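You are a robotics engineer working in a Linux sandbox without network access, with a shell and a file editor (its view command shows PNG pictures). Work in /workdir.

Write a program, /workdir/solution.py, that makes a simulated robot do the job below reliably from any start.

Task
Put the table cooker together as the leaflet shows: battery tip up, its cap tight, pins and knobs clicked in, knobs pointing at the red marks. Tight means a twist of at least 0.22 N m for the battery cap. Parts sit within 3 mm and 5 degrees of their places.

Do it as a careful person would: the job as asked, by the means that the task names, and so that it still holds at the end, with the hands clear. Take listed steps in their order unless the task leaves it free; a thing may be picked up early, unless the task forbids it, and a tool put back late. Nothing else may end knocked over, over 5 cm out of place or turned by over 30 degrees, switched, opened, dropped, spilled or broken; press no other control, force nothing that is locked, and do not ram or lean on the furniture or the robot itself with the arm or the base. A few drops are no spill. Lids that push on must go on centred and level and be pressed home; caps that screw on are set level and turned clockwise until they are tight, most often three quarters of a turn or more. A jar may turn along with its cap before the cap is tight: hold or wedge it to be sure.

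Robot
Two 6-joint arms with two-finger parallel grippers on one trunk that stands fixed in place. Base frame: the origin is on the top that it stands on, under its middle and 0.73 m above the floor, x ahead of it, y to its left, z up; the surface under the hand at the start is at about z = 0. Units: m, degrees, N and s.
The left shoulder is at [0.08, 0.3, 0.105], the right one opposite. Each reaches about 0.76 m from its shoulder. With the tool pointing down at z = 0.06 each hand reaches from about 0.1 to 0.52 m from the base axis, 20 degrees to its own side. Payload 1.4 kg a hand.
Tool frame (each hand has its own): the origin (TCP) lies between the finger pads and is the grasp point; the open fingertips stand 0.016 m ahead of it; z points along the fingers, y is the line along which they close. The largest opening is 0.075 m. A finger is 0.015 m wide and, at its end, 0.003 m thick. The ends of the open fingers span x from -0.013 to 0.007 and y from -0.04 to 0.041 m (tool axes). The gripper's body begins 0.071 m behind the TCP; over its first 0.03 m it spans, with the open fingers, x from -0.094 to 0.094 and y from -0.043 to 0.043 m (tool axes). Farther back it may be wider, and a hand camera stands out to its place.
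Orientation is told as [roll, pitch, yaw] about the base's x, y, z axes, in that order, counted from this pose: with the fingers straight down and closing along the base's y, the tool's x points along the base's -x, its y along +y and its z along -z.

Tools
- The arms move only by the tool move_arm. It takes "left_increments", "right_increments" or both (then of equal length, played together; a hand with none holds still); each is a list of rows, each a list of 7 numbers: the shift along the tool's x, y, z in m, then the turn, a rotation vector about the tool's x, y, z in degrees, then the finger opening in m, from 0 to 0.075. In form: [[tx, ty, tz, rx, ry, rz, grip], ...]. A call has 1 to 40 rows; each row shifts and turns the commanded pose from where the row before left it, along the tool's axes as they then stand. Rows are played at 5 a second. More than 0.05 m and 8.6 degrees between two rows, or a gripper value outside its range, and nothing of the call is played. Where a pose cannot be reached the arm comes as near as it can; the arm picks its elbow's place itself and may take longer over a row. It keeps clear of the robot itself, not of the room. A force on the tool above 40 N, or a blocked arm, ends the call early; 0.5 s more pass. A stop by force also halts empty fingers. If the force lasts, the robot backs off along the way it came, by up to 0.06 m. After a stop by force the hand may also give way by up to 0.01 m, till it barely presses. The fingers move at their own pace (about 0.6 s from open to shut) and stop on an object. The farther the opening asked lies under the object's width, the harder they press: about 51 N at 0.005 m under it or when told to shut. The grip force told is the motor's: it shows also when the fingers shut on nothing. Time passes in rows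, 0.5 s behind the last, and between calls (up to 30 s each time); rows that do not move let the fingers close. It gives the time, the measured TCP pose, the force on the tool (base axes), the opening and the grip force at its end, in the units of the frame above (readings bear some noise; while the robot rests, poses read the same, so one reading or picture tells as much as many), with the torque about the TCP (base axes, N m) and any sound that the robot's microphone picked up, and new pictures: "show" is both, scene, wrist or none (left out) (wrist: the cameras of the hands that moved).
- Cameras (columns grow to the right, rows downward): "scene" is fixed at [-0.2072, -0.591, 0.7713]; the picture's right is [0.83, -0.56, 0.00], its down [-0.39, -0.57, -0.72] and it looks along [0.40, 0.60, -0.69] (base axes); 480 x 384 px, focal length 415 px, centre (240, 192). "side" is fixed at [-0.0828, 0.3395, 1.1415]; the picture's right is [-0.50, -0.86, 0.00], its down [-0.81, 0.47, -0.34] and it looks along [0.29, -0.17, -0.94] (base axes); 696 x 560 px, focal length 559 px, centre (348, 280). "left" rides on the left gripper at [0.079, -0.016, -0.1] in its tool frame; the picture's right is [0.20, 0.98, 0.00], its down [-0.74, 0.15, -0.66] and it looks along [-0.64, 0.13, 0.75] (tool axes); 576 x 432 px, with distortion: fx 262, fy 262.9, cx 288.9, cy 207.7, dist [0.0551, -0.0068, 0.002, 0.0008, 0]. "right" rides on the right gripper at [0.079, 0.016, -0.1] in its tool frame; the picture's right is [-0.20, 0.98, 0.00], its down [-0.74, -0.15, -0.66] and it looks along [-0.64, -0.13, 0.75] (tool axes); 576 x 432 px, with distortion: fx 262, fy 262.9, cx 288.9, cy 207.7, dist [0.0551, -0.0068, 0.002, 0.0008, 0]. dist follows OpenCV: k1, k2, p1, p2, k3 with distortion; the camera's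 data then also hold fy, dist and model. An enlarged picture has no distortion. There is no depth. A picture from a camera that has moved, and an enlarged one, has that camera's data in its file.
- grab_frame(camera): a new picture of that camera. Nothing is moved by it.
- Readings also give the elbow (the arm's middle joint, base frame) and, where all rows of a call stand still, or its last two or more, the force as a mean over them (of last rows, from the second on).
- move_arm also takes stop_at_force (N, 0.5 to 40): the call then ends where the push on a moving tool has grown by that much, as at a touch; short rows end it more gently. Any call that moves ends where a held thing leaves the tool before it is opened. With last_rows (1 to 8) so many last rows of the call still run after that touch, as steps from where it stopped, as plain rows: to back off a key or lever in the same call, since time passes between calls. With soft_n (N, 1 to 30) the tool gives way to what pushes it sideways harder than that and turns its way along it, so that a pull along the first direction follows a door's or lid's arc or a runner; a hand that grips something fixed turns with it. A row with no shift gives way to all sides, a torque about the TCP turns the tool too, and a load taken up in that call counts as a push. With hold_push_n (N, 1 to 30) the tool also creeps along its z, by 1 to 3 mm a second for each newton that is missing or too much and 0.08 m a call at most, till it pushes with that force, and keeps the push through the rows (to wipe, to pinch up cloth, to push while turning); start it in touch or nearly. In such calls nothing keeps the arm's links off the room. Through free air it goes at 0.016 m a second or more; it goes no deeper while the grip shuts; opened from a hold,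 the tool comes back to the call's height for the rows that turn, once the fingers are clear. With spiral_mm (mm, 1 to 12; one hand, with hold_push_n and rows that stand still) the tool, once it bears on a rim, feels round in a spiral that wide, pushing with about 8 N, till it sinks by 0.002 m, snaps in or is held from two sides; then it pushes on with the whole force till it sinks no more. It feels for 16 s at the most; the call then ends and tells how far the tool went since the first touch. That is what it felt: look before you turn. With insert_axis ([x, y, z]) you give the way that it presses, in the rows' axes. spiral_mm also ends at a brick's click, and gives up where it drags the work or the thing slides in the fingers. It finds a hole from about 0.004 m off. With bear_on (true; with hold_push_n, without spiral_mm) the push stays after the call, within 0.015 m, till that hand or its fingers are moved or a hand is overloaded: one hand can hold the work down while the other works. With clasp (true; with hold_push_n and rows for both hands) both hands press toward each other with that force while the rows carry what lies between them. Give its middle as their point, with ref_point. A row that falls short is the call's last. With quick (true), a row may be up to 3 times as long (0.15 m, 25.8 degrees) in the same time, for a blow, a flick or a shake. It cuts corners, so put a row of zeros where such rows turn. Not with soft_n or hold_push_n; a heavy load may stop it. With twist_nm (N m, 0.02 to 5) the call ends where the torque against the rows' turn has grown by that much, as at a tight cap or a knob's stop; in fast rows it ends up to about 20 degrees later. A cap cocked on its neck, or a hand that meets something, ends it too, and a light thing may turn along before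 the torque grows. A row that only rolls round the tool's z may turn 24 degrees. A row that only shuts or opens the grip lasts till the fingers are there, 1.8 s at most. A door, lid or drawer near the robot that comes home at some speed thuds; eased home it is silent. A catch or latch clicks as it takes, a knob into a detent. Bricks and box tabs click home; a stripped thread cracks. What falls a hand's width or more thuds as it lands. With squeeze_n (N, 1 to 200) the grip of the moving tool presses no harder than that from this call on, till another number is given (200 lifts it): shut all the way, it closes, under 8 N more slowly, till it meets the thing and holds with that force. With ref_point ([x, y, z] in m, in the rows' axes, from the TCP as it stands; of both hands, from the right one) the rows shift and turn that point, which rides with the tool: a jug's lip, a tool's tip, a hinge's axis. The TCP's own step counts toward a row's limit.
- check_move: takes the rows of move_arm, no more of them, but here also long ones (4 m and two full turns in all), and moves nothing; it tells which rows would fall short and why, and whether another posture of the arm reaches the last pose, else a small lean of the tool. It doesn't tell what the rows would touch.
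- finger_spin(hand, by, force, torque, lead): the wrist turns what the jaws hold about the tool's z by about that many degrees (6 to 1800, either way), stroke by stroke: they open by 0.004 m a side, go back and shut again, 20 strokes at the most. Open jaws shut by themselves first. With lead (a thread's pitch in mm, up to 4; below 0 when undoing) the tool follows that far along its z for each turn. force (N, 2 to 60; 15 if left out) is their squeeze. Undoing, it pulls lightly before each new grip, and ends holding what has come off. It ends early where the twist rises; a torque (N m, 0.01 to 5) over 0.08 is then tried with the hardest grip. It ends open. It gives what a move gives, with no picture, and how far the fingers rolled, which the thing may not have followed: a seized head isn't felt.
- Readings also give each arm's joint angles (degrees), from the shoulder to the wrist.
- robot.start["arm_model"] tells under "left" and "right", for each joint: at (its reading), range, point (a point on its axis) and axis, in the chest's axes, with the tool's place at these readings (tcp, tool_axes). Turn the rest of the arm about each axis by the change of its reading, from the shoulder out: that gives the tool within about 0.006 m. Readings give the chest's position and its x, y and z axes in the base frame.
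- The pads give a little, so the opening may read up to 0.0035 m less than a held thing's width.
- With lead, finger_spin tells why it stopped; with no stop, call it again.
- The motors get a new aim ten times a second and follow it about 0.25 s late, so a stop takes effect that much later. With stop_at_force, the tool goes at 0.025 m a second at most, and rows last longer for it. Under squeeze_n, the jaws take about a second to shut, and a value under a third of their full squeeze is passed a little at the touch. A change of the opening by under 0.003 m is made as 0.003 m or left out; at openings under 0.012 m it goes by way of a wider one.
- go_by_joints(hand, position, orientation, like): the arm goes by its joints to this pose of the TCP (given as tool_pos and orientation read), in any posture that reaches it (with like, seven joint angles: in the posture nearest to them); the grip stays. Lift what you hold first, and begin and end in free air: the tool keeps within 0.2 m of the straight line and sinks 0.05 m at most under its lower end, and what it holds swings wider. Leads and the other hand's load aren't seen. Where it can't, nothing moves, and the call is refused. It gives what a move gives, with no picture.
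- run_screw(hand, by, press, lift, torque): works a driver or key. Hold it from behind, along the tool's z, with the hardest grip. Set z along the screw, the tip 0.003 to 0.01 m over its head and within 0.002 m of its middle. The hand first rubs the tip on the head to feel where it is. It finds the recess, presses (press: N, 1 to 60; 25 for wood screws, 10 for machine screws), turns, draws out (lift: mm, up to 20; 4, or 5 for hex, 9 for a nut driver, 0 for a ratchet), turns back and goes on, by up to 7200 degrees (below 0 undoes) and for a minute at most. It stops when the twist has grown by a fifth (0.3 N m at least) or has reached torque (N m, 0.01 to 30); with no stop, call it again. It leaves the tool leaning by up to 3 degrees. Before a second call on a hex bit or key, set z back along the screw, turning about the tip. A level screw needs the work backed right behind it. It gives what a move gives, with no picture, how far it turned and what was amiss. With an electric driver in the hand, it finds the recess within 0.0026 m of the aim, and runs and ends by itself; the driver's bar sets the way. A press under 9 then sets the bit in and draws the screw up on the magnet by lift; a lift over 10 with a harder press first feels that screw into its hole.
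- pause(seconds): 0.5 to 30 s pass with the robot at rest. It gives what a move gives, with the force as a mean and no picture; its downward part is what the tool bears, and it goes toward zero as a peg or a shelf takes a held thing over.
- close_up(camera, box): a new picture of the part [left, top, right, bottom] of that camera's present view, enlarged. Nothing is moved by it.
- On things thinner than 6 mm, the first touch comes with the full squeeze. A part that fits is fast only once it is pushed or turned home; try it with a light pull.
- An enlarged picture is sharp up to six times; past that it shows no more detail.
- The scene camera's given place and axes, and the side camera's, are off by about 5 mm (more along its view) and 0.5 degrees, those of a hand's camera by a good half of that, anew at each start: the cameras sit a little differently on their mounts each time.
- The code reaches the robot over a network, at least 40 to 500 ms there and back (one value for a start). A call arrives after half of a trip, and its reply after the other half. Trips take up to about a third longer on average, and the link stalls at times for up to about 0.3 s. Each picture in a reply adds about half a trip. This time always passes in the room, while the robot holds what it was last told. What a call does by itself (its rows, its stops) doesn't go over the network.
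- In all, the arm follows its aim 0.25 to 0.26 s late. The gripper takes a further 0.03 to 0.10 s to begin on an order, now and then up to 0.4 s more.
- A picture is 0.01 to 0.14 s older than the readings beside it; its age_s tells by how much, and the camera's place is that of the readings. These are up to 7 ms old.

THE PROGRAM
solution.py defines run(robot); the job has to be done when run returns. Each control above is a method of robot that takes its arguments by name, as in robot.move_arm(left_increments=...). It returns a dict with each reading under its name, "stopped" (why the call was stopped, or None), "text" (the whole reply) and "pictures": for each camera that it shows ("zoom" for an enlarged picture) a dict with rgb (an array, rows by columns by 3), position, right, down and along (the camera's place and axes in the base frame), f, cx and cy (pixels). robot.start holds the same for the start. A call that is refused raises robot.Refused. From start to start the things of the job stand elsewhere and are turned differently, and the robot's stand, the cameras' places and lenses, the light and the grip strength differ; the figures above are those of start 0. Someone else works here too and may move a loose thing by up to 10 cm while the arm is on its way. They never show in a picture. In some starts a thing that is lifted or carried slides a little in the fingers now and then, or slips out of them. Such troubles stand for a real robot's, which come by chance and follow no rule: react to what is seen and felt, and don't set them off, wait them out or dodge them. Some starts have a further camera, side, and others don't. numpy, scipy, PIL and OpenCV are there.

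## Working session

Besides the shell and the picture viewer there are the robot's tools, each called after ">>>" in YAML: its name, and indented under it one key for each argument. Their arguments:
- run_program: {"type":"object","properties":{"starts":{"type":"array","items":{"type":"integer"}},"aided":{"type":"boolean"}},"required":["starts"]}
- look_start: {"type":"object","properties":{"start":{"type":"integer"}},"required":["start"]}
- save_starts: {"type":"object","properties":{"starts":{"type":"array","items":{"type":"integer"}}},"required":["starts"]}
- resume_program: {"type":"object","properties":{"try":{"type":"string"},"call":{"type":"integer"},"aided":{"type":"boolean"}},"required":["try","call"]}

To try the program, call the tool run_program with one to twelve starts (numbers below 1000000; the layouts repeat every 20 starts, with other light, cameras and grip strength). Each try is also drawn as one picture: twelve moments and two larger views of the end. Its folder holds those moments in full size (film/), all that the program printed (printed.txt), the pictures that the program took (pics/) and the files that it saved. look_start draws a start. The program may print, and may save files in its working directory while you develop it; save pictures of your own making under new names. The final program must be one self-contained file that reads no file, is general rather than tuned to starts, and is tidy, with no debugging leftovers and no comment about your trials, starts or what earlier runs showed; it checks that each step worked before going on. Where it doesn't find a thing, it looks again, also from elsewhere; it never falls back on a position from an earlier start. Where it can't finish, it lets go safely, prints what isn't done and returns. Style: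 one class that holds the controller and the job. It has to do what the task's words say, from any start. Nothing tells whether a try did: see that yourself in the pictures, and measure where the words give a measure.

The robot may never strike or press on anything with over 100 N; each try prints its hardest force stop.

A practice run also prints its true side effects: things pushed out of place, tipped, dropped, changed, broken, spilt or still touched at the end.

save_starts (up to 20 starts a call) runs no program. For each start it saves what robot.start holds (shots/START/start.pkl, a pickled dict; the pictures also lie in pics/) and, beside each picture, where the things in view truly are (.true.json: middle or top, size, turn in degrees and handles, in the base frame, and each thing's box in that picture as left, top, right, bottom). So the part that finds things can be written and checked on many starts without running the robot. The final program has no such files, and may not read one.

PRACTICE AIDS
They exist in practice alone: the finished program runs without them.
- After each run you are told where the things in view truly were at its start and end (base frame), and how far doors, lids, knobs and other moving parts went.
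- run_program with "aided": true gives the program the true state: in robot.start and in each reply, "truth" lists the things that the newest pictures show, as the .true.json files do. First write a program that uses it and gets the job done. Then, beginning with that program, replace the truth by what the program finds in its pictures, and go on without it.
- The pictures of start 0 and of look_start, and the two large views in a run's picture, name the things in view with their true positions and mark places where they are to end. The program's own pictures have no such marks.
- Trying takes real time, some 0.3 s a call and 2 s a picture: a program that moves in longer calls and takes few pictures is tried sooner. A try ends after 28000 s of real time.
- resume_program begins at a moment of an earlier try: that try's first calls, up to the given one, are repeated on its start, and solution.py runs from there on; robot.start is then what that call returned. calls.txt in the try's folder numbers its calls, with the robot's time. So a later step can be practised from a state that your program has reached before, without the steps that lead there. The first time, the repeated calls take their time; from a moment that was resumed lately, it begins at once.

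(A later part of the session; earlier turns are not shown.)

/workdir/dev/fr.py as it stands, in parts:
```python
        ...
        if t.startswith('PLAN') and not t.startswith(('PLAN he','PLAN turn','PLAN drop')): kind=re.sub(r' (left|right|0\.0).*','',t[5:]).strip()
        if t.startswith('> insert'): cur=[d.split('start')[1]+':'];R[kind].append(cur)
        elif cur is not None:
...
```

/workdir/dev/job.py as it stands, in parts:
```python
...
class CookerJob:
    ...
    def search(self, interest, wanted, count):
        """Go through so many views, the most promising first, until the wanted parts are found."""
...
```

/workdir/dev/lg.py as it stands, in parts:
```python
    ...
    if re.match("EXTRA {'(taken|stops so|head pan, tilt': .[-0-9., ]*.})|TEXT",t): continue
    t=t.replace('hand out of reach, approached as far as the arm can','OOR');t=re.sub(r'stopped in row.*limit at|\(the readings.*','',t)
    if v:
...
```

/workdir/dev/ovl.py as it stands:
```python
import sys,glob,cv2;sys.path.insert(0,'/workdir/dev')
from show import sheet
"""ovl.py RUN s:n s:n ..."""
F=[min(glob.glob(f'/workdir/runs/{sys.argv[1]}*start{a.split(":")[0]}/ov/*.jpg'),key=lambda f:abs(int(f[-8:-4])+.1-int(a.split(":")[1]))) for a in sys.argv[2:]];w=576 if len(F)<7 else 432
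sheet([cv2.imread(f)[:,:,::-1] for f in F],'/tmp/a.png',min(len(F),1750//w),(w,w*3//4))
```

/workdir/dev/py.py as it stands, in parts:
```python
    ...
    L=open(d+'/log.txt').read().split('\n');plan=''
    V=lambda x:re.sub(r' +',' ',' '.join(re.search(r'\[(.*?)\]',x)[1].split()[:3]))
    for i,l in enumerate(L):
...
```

View /tmp/a.png

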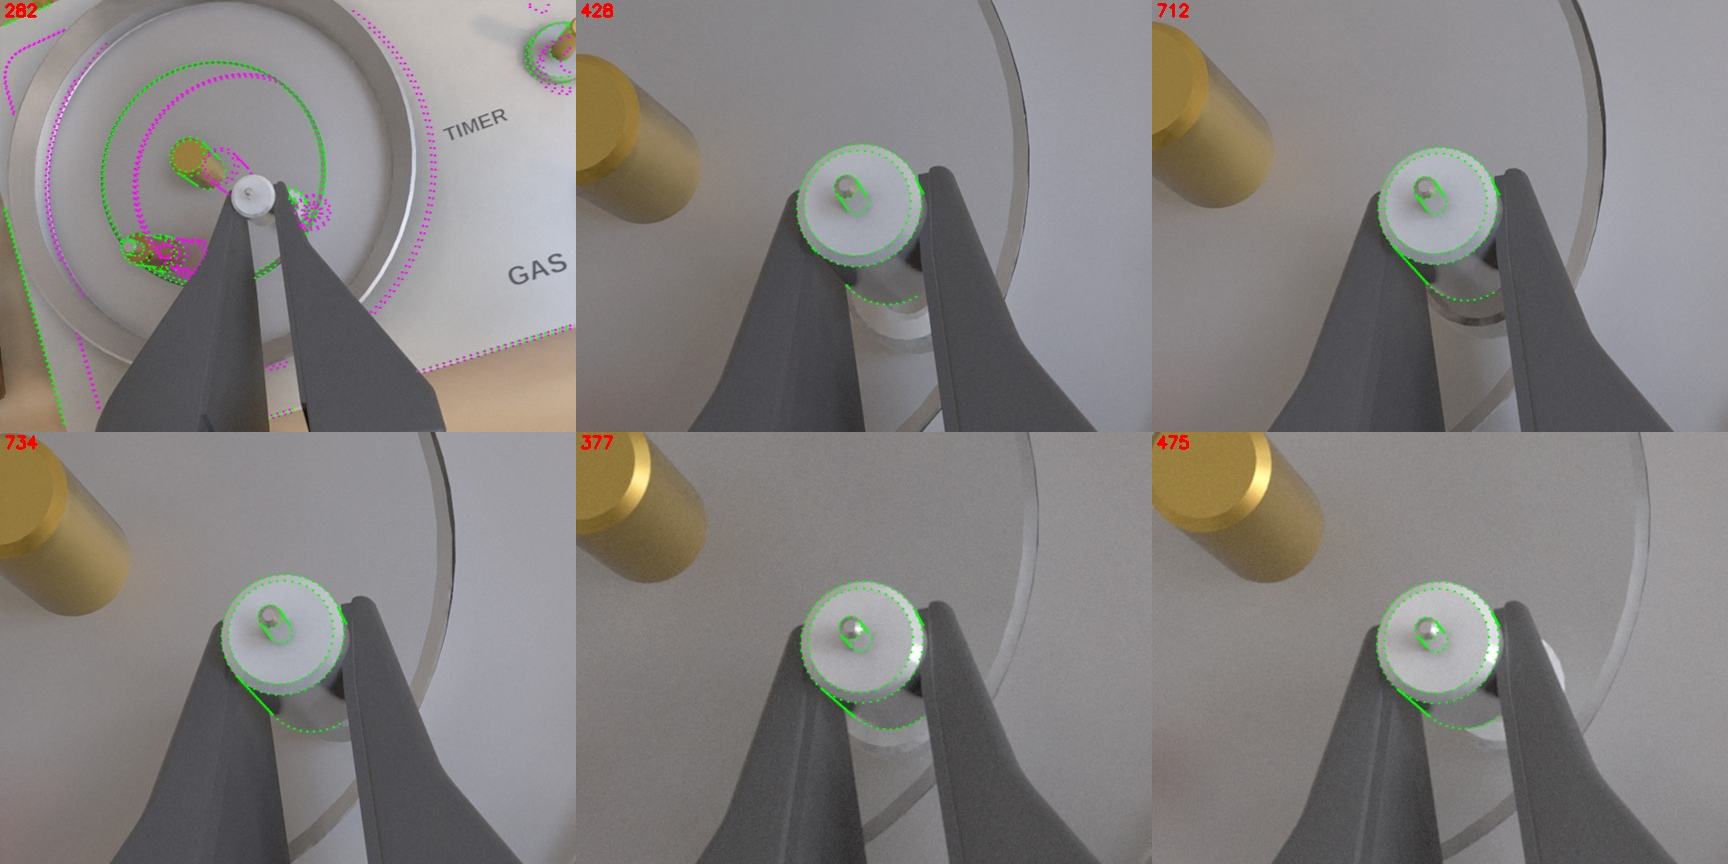

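```bash
cd /workdir/dev; cat > cy.py <<'EOF'
import sys,glob,re
for d in sorted(glob.glob(f'/workdir/runs/{sys.argv[1]}*')):
    L=open(d+'/log.txt').read().split('\n');plan=''
    for i,l in enumerate(L):
        if 'PLAN' in l and 'final=' in l and 'held' not in l: plan=re.sub(r' +',' ',re.sub(r' \[.*|final=| c\d\S*','',l.split('PLAN')[1]))
        if '> feed' in l and 'pin' not in plan and 'flame' not in plan*(d[-3:]=='137'):
            k=next((k for k in range(i,len(L)) if '< feed' in L[k] or '! feed' in L[k]),len(L)-1)
            if any('> coax' in x for x in L[i:k]) or 'knob' in plan and len(sys.argv)>2:
                o=[]
                for m in range(i,k):
                    x=L[m]
                    if 'lower' in x: o.append(re.search(r'lower (\S+) -> (\S+)',x).expand(r'\1>\2'))
                    if '> coax' in x: n0=int(x.split()[0]);o.append('(')
                    if '< coax' in x: o.append(f'{int(x.split()[0])-n0-1}{x.split()[3][0]})')
                print(d[-3:],l.split()[0],plan,' '.join(o)[:200])
EOF
python cy.py 024 k; python lg.py "024*start124" 780 1102
```

```text
120 439  crown right True t-38 7.5>5.4 4.5>8.1 ( 8.1>0.3 0T)
120 536  crown cover left True t-30 3.5>5.9 0.0>5.8 ( 5.8>5.0 3F)
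120 947  black knob right True t-10 11.0>11.7 7.5>7.6 3.0>2.6 -0.9>2.3
120 984  red knob right True t-10 11.0>11.4 7.5>7.4 3.0>2.9 -0.6>2.2 -4.1>1.9
122 379  crown left True t-20 7.5>9.6 4.5>9.6 ( 9.6>9.1 1T) 4.5>5.0
122 884  black knob left True t-10 11.0>12.6 7.5>12.4 ( 12.4>7.7 0T) 4.2>4.9 0.7>3.2 -2.8>3.0
122 939  red knob left True t0 11.0>11.6 7.5>8.4 3.0>3.2 -0.5>2.5
124 552  crown cover left True t-20 3.5>6.6 ( 6.6>6.0 1T) -2.0>0.8 -5.5>0.6
124 623  pot rest left False t0 13.5>15.6 10.0>15.4 ( 15.4>15.4 1T) 8.0>7.0 3.0>2.9 -0.6>-0.1 -4.1>-0.3
124 694  pot rest left True t5 13.5>15.8 10.0>15.6 ( 15.6>15.5 2T) 8.1>7.3 3.0>3.0 -0.5>-0.1 -4.0>-0.2
124 812  battery left True t38 48.5>49.5 45.0>49.2 ( 49.2>48.4 1T) 37.2>35.8 25.8>35.5 ( 35.5>34.5 1T) 25.5>33.6 ( 33.6>31.9 0T) 23.6>31.6 ( 31.6>30.1 0T) 21.6>30.0 ( 30.0>26.7 0T) 20.0>26.4 ( 26.4>21.0 0T) 16.4>21.0 ( 21.0>17.2 0T
124 844  battery left True t38 48.5>50.3 45.0>45.8 35.8>36.2 26.2>27.5 17.5>18.8 8.8>10.9 7.0>10.9 ( 10.9>10.4 3F)
124 862  battery left True t38 48.5>52.1 ( 52.1>51.5 3F)
124 874  battery left True t38 48.5>51.8 ( 51.8>51.4 1T) 42.2>42.4 32.4>31.8 21.8>21.3 11.3>11.4 7.0>10.9 ( 10.9>10.3 3F)
124 951  battery left True t20 48.5>51.2 45.0>51.2 ( 51.2>50.8 3F)
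124 1010  battery left True t20 48.5>51.7 ( 51.7>51.3 3F)
124 1022  battery left True t20 48.5>51.4 45.0>51.4 ( 51.4>51.0 3F)
124 1034  battery left True t20 48.5>51.5 ( 51.5>51.1 3F)
124 1044  battery left True t20 48.5>51.4 45.0>49.8 ( 49.8>41.5 0T) 38.0>37.9 27.9>27.5 17.5>16.4 7.0>10.1 ( 10.1>10.0 3F)
124 1094  battery left True t20 48.5>47.3 43.8>43.7 33.7>33.4 23.4>22.3 12.3>10.8 7.0>10.7 ( 10.7>10.3
125 1099  black knob left True t10 11.0>11.9 7.5>7.2 3.0>3.7 -0.5>1.8 -4.0>1.7
125 1139  red knob right True t-10 11.0>11.0 7.5>9.1 3.0>3.5 -0.5>2.3 -4.0>1.9
127 603  pot rest left True t5 13.5>14.1 10.0>14.1 ( 14.1>14.0 2T) 7.1>7.0 3.0>2.9 -0.6>-0.7 -4.2>-1.8 -7.7>-2.0
127 947  black knob right True t-10 11.0>11.1 7.5>6.8 3.0>3.2 -0.5>1.3 -4.0>1.2
127 985  red knob right True t10 11.0>11.8 7.5>7.4 3.0>4.2 -0.5>2.4 -4.0>2.0
133 575  pot rest left True t5 13.5>14.0 10.0>13.8 ( 13.8>13.5 2T) 6.5>6.2 2.7>1.2 -2.3>-1.7 -5.8>-2.1
133 719  battery left True t20 48.5>51.0 45.0>50.9 ( 50.9>41.9 0T) 38.4>38.6 28.6>28.0 18.0>17.5 7.5>9.3 7.0>9.4
133 880  collar left True t-10 2.5>3.4 -1.0>3.3 ( 3.3>2.9 3T) -3.2>-0.4 -6.7>-0.7
133 915  collar left True t10 2.5>4.5 -1.0>4.3 ( 4.3>4.2 1T) -1.7>0.3 -5.2>0.3
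133 977  black knob left True t0 11.0>11.7 7.5>6.7 3.0>2.5 -1.0>2.2
133 1045  red knob left True t0 11.0>14.1 ( 14.1>11.1 0T) 7.6>6.7 3.0>3.3 -0.5>3.1
136 373  flame ring left True t-20 1.5>3.8 -2.0>4.0 ( 4.0>-0.0 0T) -3.5>0.2
136 624  pot rest left True t0 13.5>15.2 10.0>15.0 ( 15.0>15.1 3F)
136 635  pot rest left True t0 13.5>15.1 10.0>14.9 ( 14.9>14.7 2T) 6.9>6.1 2.6>2.1 -1.4>-0.9 -4.9>-0.9
136 743  battery left True t30 48.5>52.5 ( 52.5>52.0 3F)
136 755  battery left True t30 48.5>51.7 ( 51.7>51.3 3F)
136 767  battery left True t30 48.5>52.1 ( 52.1>51.8 3F)
136 778  battery left True t30 48.5>48.7 45.0>44.7 34.7>34.3 24.3>24.2 14.2>13.7 7.0>10.7 ( 10.7>10.4 3F)
136 828  battery left True t20 48.5>48.3 44.8>47.9 ( 47.9>47.5 3F)
136 841  battery left True t20 48.5>50.6 45.0>50.5 ( 50.5>50.2 3F)
136 853  battery left True t20 48.5>50.9 45.0>51.1 ( 51.1>50.8 3F)
785 ! approach: ('the fingers do not get round the battery') | 787 *battery left F c4.9 t38 | 887 ! insert: ('the battery does not go in') | 889 *held f c1.5 [120.0 560.0 0.0 yaw 0.0 tilt 0.0] | 901 *battery left F c1.9 t20 | 971 ! insert: ('the battery does not go in') | 973 *held f c0.1 [180.0 500.0 0.0 yaw 60.0 tilt 0.0] | 985 *battery left F c2.7 t20 | 1056 ! insert: ('the battery does not go in') | 1058 *held f c0.1 [220.0 620.0 0.0 yaw 60.0 tilt 0.0] | 1070 *battery left F c3.0 t20 | 1102 ! coax: Quit('real time limit') | 
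```

```bash
cd /workdir/dev; f=$(ls -d ../runs/024*start136); awk '($1>=730 && $1<=880)' $f/log.txt | grep "load change\|< sight_seat\|touch_up\|PLAN\|< feed\|match" | cut -c1-130 | sed 's/  */ /g; s/; the commanded.*//; s/cpu.*//; s/ vs plan.*//' | head -70; python ovl.py 024 136:740 136:741 136:776 136:777 136:825 136:826; grep -n "battery" src/3_shapes.py
```

```text
 730 match battery v730 merit 0.62 score 0.75
 730 load change [ 0.6 -0. 0.1 -0.3 0.3 0. ]
 734 match battery v734 merit 0.68 score 0.73
 734 match battery v734 merit 0.66 score 0.73
 734 load change [-0.4 -0.1 0.2 -0.1 0. -0. ]
 735 < sight_seat [430.3 246.1 12.7 yaw 40.9 tilt 0.7] 
 739 match battery v739 merit 0.68 score 0.73
 739 match battery v739 merit 0.65 score 0.73
 739 load change [-0.2 -0.1 0. -0.1 0.2 0. ]
 740 < sight_seat [430.3 244.8 12.1 yaw 40.7 tilt 0.6] 
 748 < feed 0.0523 
 748 > touch_up left -0.001296 
 751 match battery v751 merit 0.67 score 0.73
 751 match battery v751 merit 0.65 score 0.73
 751 load change [-1.2 0. 1. 0.2 0.2 -0. ]
 752 < sight_seat [430.2 245.2 12.3 yaw 40.8 tilt 0.6] 
 760 < feed 0.05172 
 760 > touch_up left -0.0007239 
 763 match battery v763 merit 0.69 score 0.74
 763 match battery v763 merit 0.67 score 0.75
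 763 load change [-1.3 -0. -0. 0. 0.3 -0. ]
 764 < sight_seat [430.1 244.8 12.5 yaw 40.7 tilt 0.6] 
 772 < feed 0.05195 
 772 > touch_up left -0.000948 
 775 match battery v775 merit 0.68 score 0.73
 775 match battery v775 merit 0.65 score 0.73
 775 load change [-1.2 -0.1 0.9 0. 0.1 -0. ]
 776 < sight_seat [430.3 245.1 12.1 yaw 40.7 tilt 0.6] 
 788 < feed 0.01059 
 791 PLAN held final=False c0.5 [300.0 640.0 0.0 yaw 120.0 tilt 0.0]
 795 match battery v795 merit 0.69 score 0.76
 795 load change [-2.3 0.3 -4.3 0.5 2.3 0. ]
 802 PLAN battery left final=True c1.6 t20 [300.0 640.0 0.0 yaw 90.0 tilt 0.0] -> [430.7 246.4 13.5 yaw -19.3 tilt 0.0] 
 806 match battery v806 merit 0.65 score 0.71
 810 match battery v810 merit 0.64 score 0.68
 815 match battery v815 merit 0.69 score 0.75
 815 match battery v815 merit 0.69 score 0.75
 815 load change [ 2.5 0.6 0.1 0.4 -0. 0. ]
 819 match battery v819 merit 0.65 score 0.73
 819 match battery v819 merit 0.64 score 0.73
 819 load change [-0.3 -0.2 0.1 -0.3 0.1 -0. ]
 820 < sight_seat [428.9 243.0 12.9 yaw -19.5 tilt 0.4] 
 824 match battery v824 merit 0.69 score 0.77
 824 load change [-0.3 -0. 0. 0. 0.2 0. ]
 825 < sight_seat [428.4 247.3 16.6 yaw -18.9 tilt 2.4] 
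 834 < feed 0.04772 
 834 > touch_up left 0.003285 
 837 match battery v837 merit 0.66 score 0.74
 837 match battery v837 merit 0.64 score 0.74
 837 load change [ 3.1 0.2 -3.3 -0.2 -0.1 -0. ]
 838 < sight_seat [429.4 244.6 13.2 yaw -19.3 tilt 0.5] 
 847 < feed 0.05013 
 847 > touch_up left 0.0008748 
 850 match battery v850 merit 0.59 score 0.67
 850 match battery v850 merit 0.68 score 0.77
 850 load change [ 1.3 -0. -4.8 -0.1 -1.2 -0. ]
 851 < sight_seat [429.3 244.0 12.7 yaw -19.3 tilt 0.5] 
 859 < feed 0.05051 
 859 > touch_up left 0.0004891 
 862 match battery v862 merit 0.66 score 0.76
 862 load change [ 0. 0. -0.3 0. 0.3 -0. ]
 863 < sight_seat [429.4 244.2 12.8 yaw -19.3 tilt 0.4] 
 871 < feed 0.007004 
 875 < sight_seat [429.6 244.8 12.5 yaw -19.1 tilt 0.3] 
 876 PLAN cap left final=True c1.5 t-20 [445.7 -70.0 0.0 yaw -160.0 tilt 0.0] -> [430.7 246.4 64.0 yaw -119.3 tilt 0.0] 
 880 match cap v880 merit 0.71 score 0.73
70:    'battery': [turned(tube(0, 16.65, 0, 42), 'blue'), turned(tube(0, 16.65, 42, 59, .5), 'brass'),
88:         ('battery', *NECK, 13.5, 0), ('cap', *NECK, 64, 0), ('collar', *TIMER, TOP, 0), ('collar', *GAS, TOP, 0),
115:    slack = 1.6 if kind in ('battery', 'cap') else 1
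199:        'wind guard': (17, 4.5, 0), 'pot rest': (16, 5, 0), 'battery': (51, 8, 0), 'cap': (2, 3.5, 0),
211:               'crown cover': (4, 29), 'battery': (51, 33), 'cap': (5, 46), 'collar': (1.3, 44),
214:DEEPER = {'crown': 4.5, 'battery': 7, 'wind guard': 5}
238:        (tips, width), best = ROUND_GRIPS[kind], 15 if kind == 'battery' else 0
```

View /tmp/a.png

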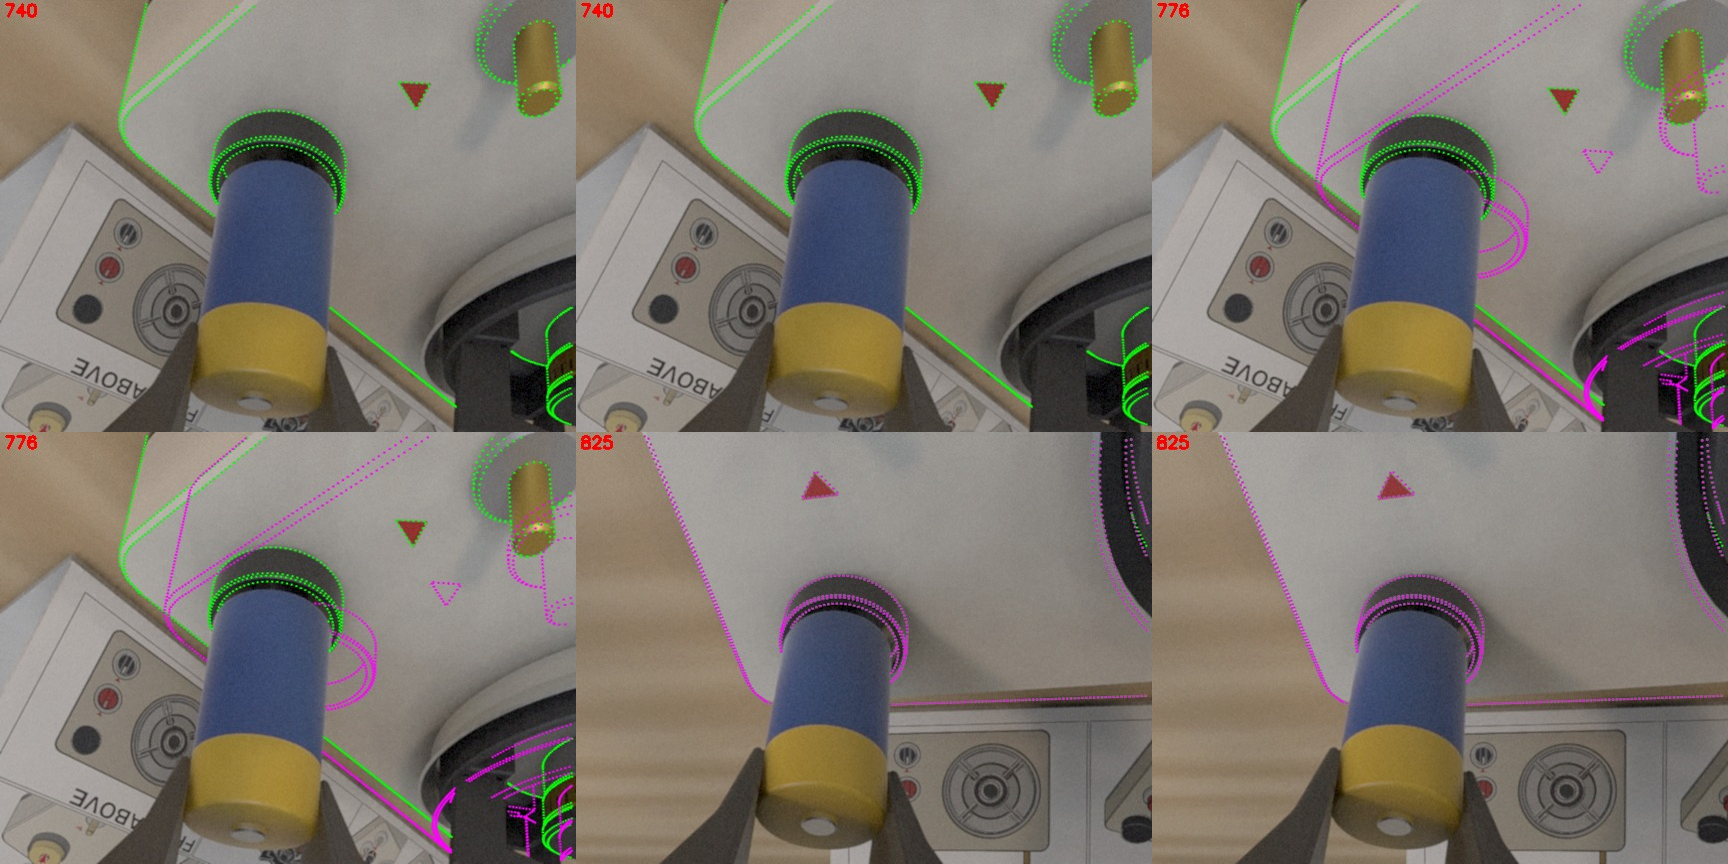

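```bash
cd /workdir/dev; cat > by.py <<'EOF'
import sys,glob,re
"""by.py RUN kind lo hi: lateral readings while sunk"""
import numpy as np
for d in sorted(glob.glob(f'/workdir/runs/{sys.argv[1]}*')):
    L=open(d+'/log.txt').read().split('\n');plan='';at=0
    V=lambda x:np.array(re.search(r'\[(.*?)\]',x)[1].split(),float)
    for i,l in enumerate(L):
        if 'PLAN' in l and 'final=' in l and 'held' not in l: plan=re.sub(r' +',' ',re.sub(r' \[.*|final=\w+| c\d\S*','',l.split('PLAN')[1]))
        if '> insert' in l: at=-1
        if '> feed' in l:
            at+=1
            if sys.argv[2] not in plan: continue
            k=next((k for k in range(i,len(L)) if '< feed' in L[k] or '! feed' in L[k]),len(L)-1)
            E=np.array([V(x) for x in L[i:k] if 'lower' in x]);m=(E[:,2]>float(sys.argv[3]))&(E[:,2]<float(sys.argv[4]))
            g=[x for x in L[:i] if ' grip 0.0' in x][-1].split()[3]
            print(d.split('/')[-1][1:3],d.split('start')[1],l.split()[0],plan,'try',at,'open',g,'first',E[0,:3],'coax',sum('> coax' in x for x in L[i:k]),'in',E[m].mean(0).round(1)[[0,1,3,4]] if m.any() else '-','end',E[-1,2])
EOF
python by.py '02[134]' battery 20 46; sed -n 1,60p src/3_shapes.py | grep -n -i "neck"; sed -n 209,262p src/3_shapes.py
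```

```text
21 76 748  battery left t30 try 0 open 32.0 first [ 1.1 -0.3 50. ] coax 0 in [0.2 0.5 0.  0.7] end 0.8
21 88 980  battery right t20 try 0 open 31.9 first [ 0.1 -0.9 50.5] coax 0 in - end 49.9
21 88 991  battery right t20 try 1 open 31.9 first [-0.4  0.1 50.8] coax 0 in - end 50.1
21 88 1004  battery right t20 try 2 open 31.9 first [ 0.4 -1.  50.6] coax 0 in [ 0.  -1.2  0.1  0.9] end 3.3
23 81 781  battery right t30 try 0 open 31.7 first [ 0.9 -1.  49.8] coax 0 in [-0.1 -1.   0.1  1. ] end 0.5
24 120 758  battery right t20 try 0 open 32.2 first [ 1.5  0.1 49.1] coax 0 in [ 0.8 -0.2 -0.2 -0.1] end 8.9
24 122 698  battery left t30 try 0 open 32.0 first [ 0.3 -0.9 50.8] coax 0 in [ 1.1 -0.2  0.  -0.2] end 8.6
24 124 812  battery left t38 try 0 open 32.2 first [-0.8 -0.9 49.5] coax 9 in [-1.  -1.3 -0.2  0.2] end 9.6
24 124 844  battery left t38 try 1 open 32.2 first [ 2.  -0.7 50.2] coax 1 in [ 1.7 -0.5 -0.1 -0.3] end 10.4
24 124 862  battery left t38 try 2 open 32.2 first [ 2.2 -1.5 52.1] coax 1 in - end 51.4
24 124 874  battery left t38 try 3 open 32.2 first [ 0.8 -1.3 51.8] coax 2 in [-0.3  0.1  0.1 -0.1] end 10.3
24 124 926  battery left t20 try 0 open 32.2 first [ 1.4 -0.8 48.3] coax 0 in [ 1.  -0.2 -0.1 -0.1] end 9.9
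24 124 939  battery left t20 try 1 open 32.2 first [ 0.9  0.1 48.5] coax 0 in [ 0.8 -0.4  0.   0. ] end 9.7
24 124 951  battery left t20 try 2 open 32.2 first [-0.7 -0.6 51.2] coax 1 in - end 50.8
24 124 964  battery left t20 try 3 open 32.2 first [-0.8  0.1 47.5] coax 0 in [-0.8 -0.  -0.1  0.1] end 9.7
24 124 1010  battery left t20 try 0 open 32.2 first [-0.3 -0.4 51.7] coax 1 in - end 51.3
24 124 1022  battery left t20 try 1 open 32.2 first [ 0.3  0.5 51.4] coax 1 in - end 51.0
24 124 1034  battery left t20 try 2 open 32.2 first [-0.2  1.3 51.5] coax 1 in - end 51.2
24 124 1044  battery left t20 try 3 open 32.2 first [-0.7 -0.1 51.4] coax 2 in [-0.3 -0.1  0.4  0.2] end 10.0
24 124 1094  battery left t20 try 0 open 32.2 first [-0.  -1.4 47.3] coax 1 in [ 0.4 -1.4 -0.2 -0. ] end 10.3
24 125 834  battery right t30 try 0 open 31.9 first [ 0.2 -0.6 51.1] coax 0 in [ 1.5 -0.6  0.  -0.1] end 6.9
24 127 748  battery right t20 try 0 open 32.0 first [-1.3 -0.2 50.8] coax 0 in [1.  0.1 0.  0. ] end 9.5
24 133 719  battery left t20 try 0 open 32.0 first [-0.1  0.6 51. ] coax 1 in [0.2 0.4 0.1 0.1] end 9.4
24 136 743  battery left t30 try 0 open 32.2 first [ 0.4 -1.3 52.5] coax 1 in - end 52.0
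24 136 755  battery left t30 try 1 open 32.2 first [ 0.1 -0.6 51.7] coax 1 in - end 51.3
24 136 767  battery left t30 try 2 open 32.2 first [ 0.5 -0.7 52.1] coax 1 in - end 51.8
24 136 778  battery left t30 try 3 open 32.2 first [-0.5  0.  48.7] coax 1 in [-0.1 -0.1  0.2 -0.1] end 10.4
24 136 828  battery left t20 try 0 open 32.2 first [-1.2  1.7 48.3] coax 1 in - end 47.4
24 136 841  battery left t20 try 1 open 32.2 first [-1.3 -0.2 50.6] coax 1 in - end 50.2
24 136 853  battery left t20 try 2 open 32.2 first [-2.1 -0.7 50.8] coax 1 in - end 50.8
24 136 865  battery left t20 try 3 open 32.2 first [-0.1 -0.5 47.7] coax 0 in [-0.4 -0.1 -0.   0. ] end 7.0
5:NECK, TIMER, GAS = (66.1, -137), (-4, -137), (-62, -137)
14:              turned(tube(17.1, 19.45, TOP, TOP + 9.2, .45), 'dark', NECK)]
# For each round kind: the height of the finger tips on it, and its width there (mm).
ROUND_GRIPS = {'burner head': (5, 56), 'flame ring': (2.5, 57.6), 'crown': (14.5, 26), 'ring cover': (4, 59),
               'crown cover': (4, 29), 'battery': (51, 33), 'cap': (5, 46), 'collar': (1.3, 44),
               'black knob': (2.5, 32), 'red knob': (2.5, 32)}
# These kinds are better held so much deeper, and then let go that far above their seats (mm).
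DEEPER = {'crown': 4.5, 'battery': 7, 'wind guard': 5}


def pinch(frame, tilt, width, cost=0., lead=1., gap=9, drop=0):
    """A grasp that closes along a frame's y with the finger tips at its origin, tilted camera side down."""
    corner = lead * 3.5 * np.clip(tilt / 30, -1, 1)
    rise = bool(lead) * (6.3 - abs(corner)) * np.sin(abs(tilt) * DEG) - drop
    T = frame @ shift(z=rise * MM) @ DOWN @ turn(1, -tilt * DEG) @ shift((.7 - corner) * MM, 0, -16 * MM)
    return Record(T=T, width=width * MM, opening=min((width + 2 * gap) * MM, OPEN), cost=cost,
                  release=max(width + 7, 12.1) * MM, drop=drop * MM)


def across(frame, tilt, depth, width, cost, gap):
    """A grasp from the side on a rod along a frame's z, which the fingers' corners pass by a depth."""
    slant = np.cos(tilt * DEG)
    tips = shift(np.sign(tilt) * (depth - 6.3 * abs(slant)) * MM, 0, -4.5 * slant * MM)
    return pinch(frame @ tips, tilt, width, cost, 0, gap)


def grasps_of(kind):
    """The ways to hold a part, as tool poses in its frame."""
    tilts = 0, 10, -10, 20, -20, 30, -30, 38, -38, 44, -44, 50
    depths = [(DEEPER[kind], 0), (0, 3)] if kind in DEEPER else [(0, 0)]
    if kind in ROUND_GRIPS:
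        (tips, width), best = ROUND_GRIPS[kind], 15 if kind == 'battery' else 0
        return [pinch(R @ shift(z=tips * MM), tilt, width, cost + ((tilt - best) / 25) ** 2, drop=drop)
                for tilt in tilts for drop, cost in depths
                for R in turn(2, np.arange(0, 360 if kind in KNOBS else 1, 15) * DEG)]
    if kind == 'drip pan':
        flare = shift(0, 72.5 * MM, 7.8 * MM) @ turn(0, -27 * DEG)
        return [pinch(flare @ R, tilt, 2.5, (tilt / 20) ** 2, gap=7) for tilt in (0, 12, -12) for R in HALF_TURNS]
    if kind == 'wind guard':
        walls = turn(2, np.radians([25, 45, 65])) @ shift(0, 68.4 * MM, 15.5 * MM)
        return [pinch(wall @ R, tilt, 4.3, cost + (tilt / 25) ** 2, gap=3.9, drop=drop)
                for tilt in tilts for drop, cost in depths for wall in walls for R in HALF_TURNS]
    if kind == 'pot rest':
        return ([pinch(shift(z=32 * MM) @ R, tilt, 6, (tilt / 40) ** 2, gap=7)
                 for tilt in (*range(-40, 51, 10), -5, 5) for R in HALF_TURNS]
                + [across(turn(2, np.pi / 2) @ R @ shift(z=30 * MM), tilt, depth, 18.8, cost, 6) for R in HALF_TURNS
                   for depth, cost in ((6, 8), (1.8, 9)) for tilt in (-40, -45, -50, -55, -70, -90, -110, 70, 90)])
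    length = 2 * middle_of(kind)[2] / MM
    ends = shift(z=length / 2 * MM) @ turn(0, np.pi / 2) @ HALF_TURNS
    return ([across(shift(z=19 * MM), tilt, depth, 11, cost, gap)
             for depth, gap, cost, sizes in ((4.3, 5, 0, (35, 40, 45, 50, 60, 70, 80, 90, 100, 110, 120, 135)),
                                             (2.5, 3.5, 6, (55, 70, 90, 110)))
             for size in sizes for tilt in (size, -size)]
            + [pinch(T @ shift(x * MM, 0, -3.5 * MM), 0, length, 2, gap=6) for x in (-2.5, 2.5) for T in ends])
```

```bash
cd /workdir/dev; sed -n 68,73p src/3_shapes.py; grep -n "def match" -A22 src/8_search.py | head -40; grep -n "^def fit" -A48 src/4_vision.py; python ovl.py 024 136:739 136:824 124:1006 
```

```text
    'wind guard': guard_shape(),
    'pot rest': rest_shape(),
    'battery': [turned(tube(0, 16.65, 0, 42), 'blue'), turned(tube(0, 16.65, 42, 59, .5), 'brass'),
                turned(tube(0, 4.5, 59, 62), None)],
    'cap': [turned(tube(0, 23.05, 0, 18, .9), 'dark')],
    'collar': [turned(tube(11.55, 22, 0, 8, 1.8), 'light', smooth=(2, 3))],
166:    def match(self, view, kind, guesses, reach, scenery, doubt=None, first_sight=False):
167-        """The best fit of a part within reach of the guessed poses; by default it rests at their height."""
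168-        solids, middle, eye = SHAPES[kind], middle_of(kind), view.T[:3, 3]
169-        scale = view.f[0] / norm(apply(guesses[0], middle) - eye)
170-        widths = np.maximum((7, 5, 3, 2, 1.5, 1.3), scale * (.35 if kind == 'cap' else .15) * MM)
171-        starts = [(score, T, guess) for guess in guesses
172-                  for score, T in slide(view, solids, guess, reach * scale, scenery, count=1 + (len(guesses) < 3))]
173-        finds = []
174-        for _, T, guess in sorted(starts, key=lambda start: -start[0])[:4 + len(guesses) // 16]:
175-            old, ray = apply(guess, middle), apply(T, middle) - eye
176-            if doubt is None:
177-                T = pose(p=eye + ray * (old - eye)[2] / ray[2] - old) @ guess
178-                slack = spread((10, 10, 8 if first_sight and kind in PINS else 2.5), (.7, .7, 15),
179-                               inv(T) @ pose(p=apply(T, middle)))
180-                slack += spread(0, (3, 3, 0), pose(p=middle)) * (kind in PINS)
181-                finds.append(fit(view, solids, T, T, slack, scenery, widths))
182-            else:
183-                finds.append(fit(view, solids, pose(p=eye + ray - old) @ guess, guess, doubt, scenery, widths))
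184-            finds[-1].T = unturned(kind, finds[-1].T, guess)
185-        return best_find(view, kind, finds, scenery, 0 if first_sight else .6)
186-
187-
188-    # ------------------------------------------------------------ finding a lost part
--
241:    def match_fallen(self, view, kind, spot, reach):
242-        """The best fit of a part that may lie in any way within reach of a spot, on the table or on the cooker."""
243-        scenery = self.scenery(view.arm)
244-        solids, hand, middle = SHAPES[kind], scenery[-1:], pose(p=middle_of(kind))
245-        over = self.over_cooker(spot, reach)
246-        levels = [0] if not over else [0, 56, 72, 88] if kind in BIG else [10, 65]
247-        scale = view.f[0] / norm(np.r_[spot[:2], over * TOP * MM + .02] - view.T[:3, 3])
248-        cell = int(np.clip(scale * size_of(kind) / 24, 3, 7))
249-        guesses, finds = np.vstack([shift(*spot[:2], level * MM) @ fallen_poses(kind) for level in levels]), []
250-        weights = unexplained(view, solids, scenery, cell)
251-        for reach, count in ((reach, 24), (.025, 8), (.025, 8), (.025, 8)):
252-            starts = [start for T in guesses if not edge_on(kind, T, view.T[:3, 3])
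253-                      for start in slide(view, solids, T, reach * scale, hand, cell, 1, weights)]
254-            for _, T in sorted(starts, key=lambda start: -start[0])[:count]:
255-                T = fit(view, solids, T, T, spread(20, 8, middle), hand, (2 * cell, 1.4 * cell, cell), 10).T
256-                finds.append(fit(view, solids, T, T, spread(20, 8, middle), scenery, (cell, 3, 2, 1.3)))
104:def fit(view, solids, T, prior, doubt, scenery=(), widths=(8, 5, 3, 2, 1.3, 1), spacing=6):
105-    """Move solids from T onto the picture's edges, given a prior pose and its covariance."""
106-    weight = inv(doubt)
107-    for width in widths:
108-        edges = model_edges(view, solids, T, scenery, spacing)
109-        if len(edges.pixels) < 12:
110-            return Record(T=T, score=0, doubt=doubt, share=0)
111-        offsets, strengths = picture_edges(view, edges, width)
112-        rivals, J, step, pull = rival_edges(edges, spacing), edges.J, np.zeros(6), weight @ offset(prior, T)
113-        for _ in range(8):
114-            misses = offsets - (J @ step)[:, None]
115-            own = np.exp(-.5 * (misses / width) ** 2)
116-            others = np.exp(-.5 * ((misses[..., None] - rivals[:, None]) / width) ** 2).sum(2)
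117-            votes = strengths * own / (own + others + .3)
118-            total = votes.sum(1) + 1e-12
119-            weighted = J.T * np.minimum(total, .8) / (2 * width * width)
120-            step = np.linalg.solve(weighted @ J + weight, weighted @ ((votes * offsets).sum(1) / total) - pull)
121-        T = nudge(T, step)
122-    return Record(T=T, score=(strengths * own).max(1).mean(), doubt=inv(weighted @ J + weight), share=edges.share)
123-
124-
125-def edge_fields(view, cell):
126-    """For each cell of the picture: twice the direction of its edge as cosine and sine, and its strength."""
127-    if ('fields', cell) not in view.blurred:
128-        small = cv2.resize(smoothed(view, .6 * cell), None, fx=1 / cell, fy=1 / cell, interpolation=cv2.INTER_AREA)
129-        gx, gy = cv2.Sobel(small, -1, 1, 0) / 8, cv2.Sobel(small, -1, 0, 1) / 8
130-        xx, yy, xy = (gx * gx).sum(2), (gy * gy).sum(2), (gx * gy).sum(2)
131-        view.blurred['fields', cell] = [g / (xx + yy + .02 ** 2) for g in (xx - yy, 2 * xy, .3 * (xx + yy))]
132-    return view.blurred['fields', cell]
133-
134-
135-def slide(view, solids, T, reach, scenery=(), cell=3, count=1, weights=1):
136-    """The best (score, pose) pairs among sideways shifts of up to reach pixels; the cells may have weights."""
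137-    edges = model_edges(view, solids, T, scenery, 2 * cell, -reach // 2)
138-    if len(edges.pixels) < 12:
139-        return []
140-    r = int(reach / cell) + 1
141-    fields = [np.pad(field * weights, 2 * r + 2) for field in edge_fields(view, cell)]
142-    scores = np.zeros((2 * r + 1, 2 * r + 1), np.float32)
143-    for (u, v), (a, b) in zip((edges.pixels / cell).astype(int) + r + 2, edges.normals.tolist()):
144-        window = np.s_[v:v + 2 * r + 1, u:u + 2 * r + 1]
145-        scores += fields[0][window] * (a * a - b * b) + fields[1][window] * (2 * a * b) + fields[2][window]
146-    peaks = np.argwhere(scores == cv2.dilate(scores, np.ones((5, 5))))
147-    middle, found = edges.pixels.mean(0), []
148-    for v, u in peaks[np.argsort(-scores[tuple(peaks.T)])[:count]]:
149-        rays = unproject(view, np.array([middle, middle + cell * np.array([u - r, v - r])]))
150-        slid = view.T @ swing(*rays) @ inv(view.T) @ T
151-        found.append((scores[v, u] / len(edges.pixels) * edges.share ** .35, slid))
152-    return found
```

View /tmp/a.png

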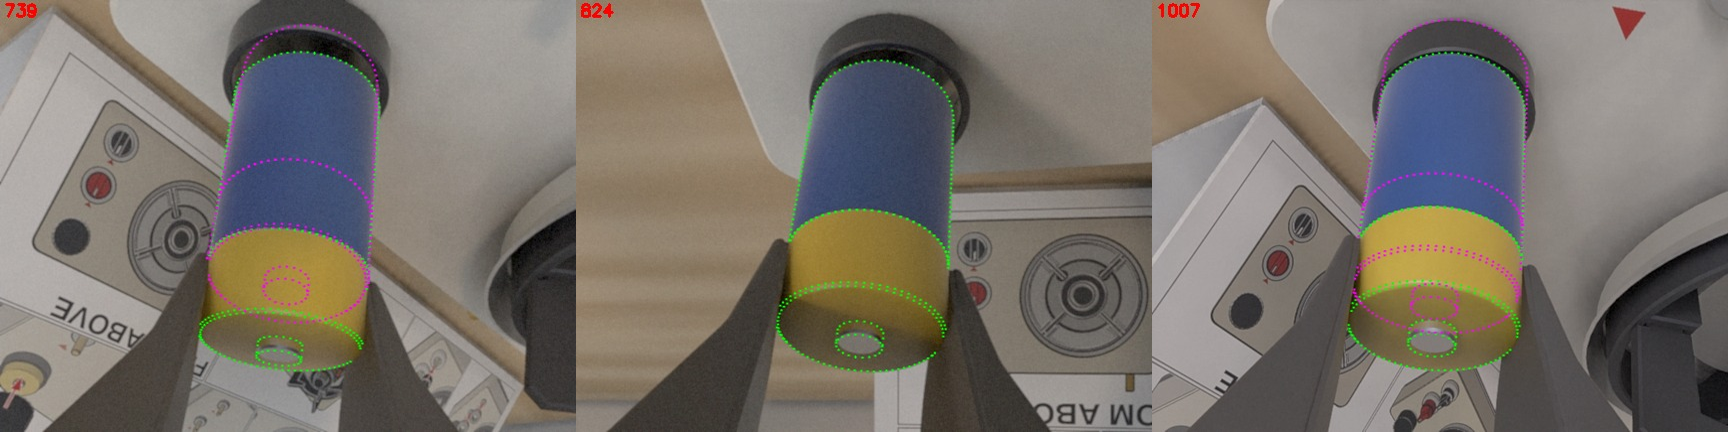

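```bash
cd /workdir/dev; f=$(ls -d ../runs/024*start137); awk '($1>=550 && $1<=568)' $f/log.txt | grep -v "OORTEXT\|match\|> search" | cut -c1-220 | sed 's/  */ /g; s/; the commanded.*//; s/hand out of reach, approached as far as the arm can/OOR/' | head -44; grep -n "def own_gap" -B14 -A12 src/*.py | cut -d- -f3- | cut -c1-150; ls $f/snap | awk -F. '$1>540 && $1<680' | tr '\n' ' '
```

```text
 550 PLAN burner head left final=True c6.2 t-30 [115.3 416.3 0.0 yaw 90.0 tilt 0.0] -> [285.8 359.6 61.0 yaw -92.7 tilt 0.0] cpu 1
 550 > pick 
 550 > approach 
 554 > sight_part left burner head[115.3 416.3 0.0 yaw -0.0 tilt 0.0] [115.3 416.3 0.0 yaw -0.0 tilt 0.0] 0.022 
 555 < sight_part [117.3 416.5 -0.8 yaw -0.0 tilt 0.2] cpu 0.2
 556 EXTRA {'left OOR': "row 2 (row 2: the arm would meet the robot's body; short by 0.006 m and 2.0 degrees)"}
 556 STOPPED refused go_by_joints was refused: it found no way there; nothing moved
 557 EXTRA {'left OOR': "row 2 (row 2: the arm would meet the robot's body; short by 0.007 m and 3.0 degrees)"}
 558 settle x3 [-0.2 0.6 2.2 -1. -1.5 -0.7] sag [-0.71 -0.84 1. -1. -0.73 -1. ]
 559 EXTRA {'left OOR': "row 1 (row 1: the arm would meet the robot's body; short by 0.01 m and 4.0 degrees)"}
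 560 ! approach: RuntimeError('the left arm was held up: out of reach')
 560 ! pick: RuntimeError('the left arm was held up: out of reach')
 560 ! advance: RuntimeError('the left arm was held up: out of reach')
 560 > recover 
 562 EXTRA {'left OOR': "row 1 (row 1: the arm would meet the robot's body; short by 0.005 m and 3.0 degrees)"}
 563 > advance burner head[115.3 416.3 0.0 yaw -0.0 tilt 0.0] 
 563 PLAN burner head left final=True c7.9 t-30 [115.3 416.3 0.0 yaw 170.0 tilt 0.0] -> [285.8 359.6 61.0 yaw -92.7 tilt 0.0] cpu 1
 563 > pick 
 563 > approach 
 565 CHECKMOVE left hand would fall short: row 20, 22 (row 20: the arm would meet the robot's body; short by 0.005 m and 4.0 degrees; no clear posture reaches the last pose from here)
 565 ! approach: RuntimeError('the left arm cannot get to the burner head')
 565 ! pick: RuntimeError('the left arm cannot get to the burner head')
 565 ! advance: RuntimeError('the left arm cannot get to the burner head')
 565 > recover 
 567 EXTRA {'left OOR': "row 1 (row 1: the arm would meet the robot's body; short by 0.004 m and 3.0 degrees)"}
 568 > advance burner head[115.3 416.3 0.0 yaw -0.0 tilt 0.0] 
 568 PLAN burner head left final=True c9.9 t-30 [115.3 416.3 0.0 yaw 100.0 tilt 0.0] -> [285.8 359.6 61.0 yaw -92.7 tilt 0.0] cpu 1
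 568 > pick 
 568 > approach 

def place_balls(T, balls):
    centres = apply(T, balls[:, :3])
    return np.concatenate([centres, np.broadcast_to(balls[:, 3:], centres.shape[:-1] + (1,))], -1)


# What the robot keeps apart by itself: turret, upper arm and forearm on one side, the hand on the other.
INNER_BALLS = [np.array([(14, 33, -108, 46), (14, -33, -108, 46), (23, 0, 0, 42), (3, 0, -32, 42)]) * MM,
               beads((16, 0, 13), (220, 0, 13), 52), LINK_BALLS[2][:-2] - [0, 0, 0, 4 * MM]]
OUTER_BALLS = np.array([(x, sign * y, z, r) for sign in (1, -1) for x, y, z, r in (
    (82, 17, -114, 18), (-2, 52, -60, 13), (-77, 52, -65, 14), (-40, 10, -63, 54), (3, 47, -24, 4),
    (-12, 39, -149, 24), (-44, 0, -160, 36))]) * MM


src/3_shapes.py:342:def own_gap(frames):
    """For the link frames of postures, the least gap between the hand and the arm's inner links."""
    outer = place_balls(frames[-1], OUTER_BALLS)
    inner = np.concatenate([place_balls(T, balls) for T, balls in zip(frames, INNER_BALLS)], 1)
    gaps = norm(outer[:, :, None, :3] - inner[:, None, :, :3], axis=3) - outer[..., 3:] - inner[:, None, :, 3]
    return gaps.min((1, 2))

0541.pkl 0545.pkl 0549.pkl 0550.pkl 0555.pkl 0572.pkl 0679.pkl 
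```

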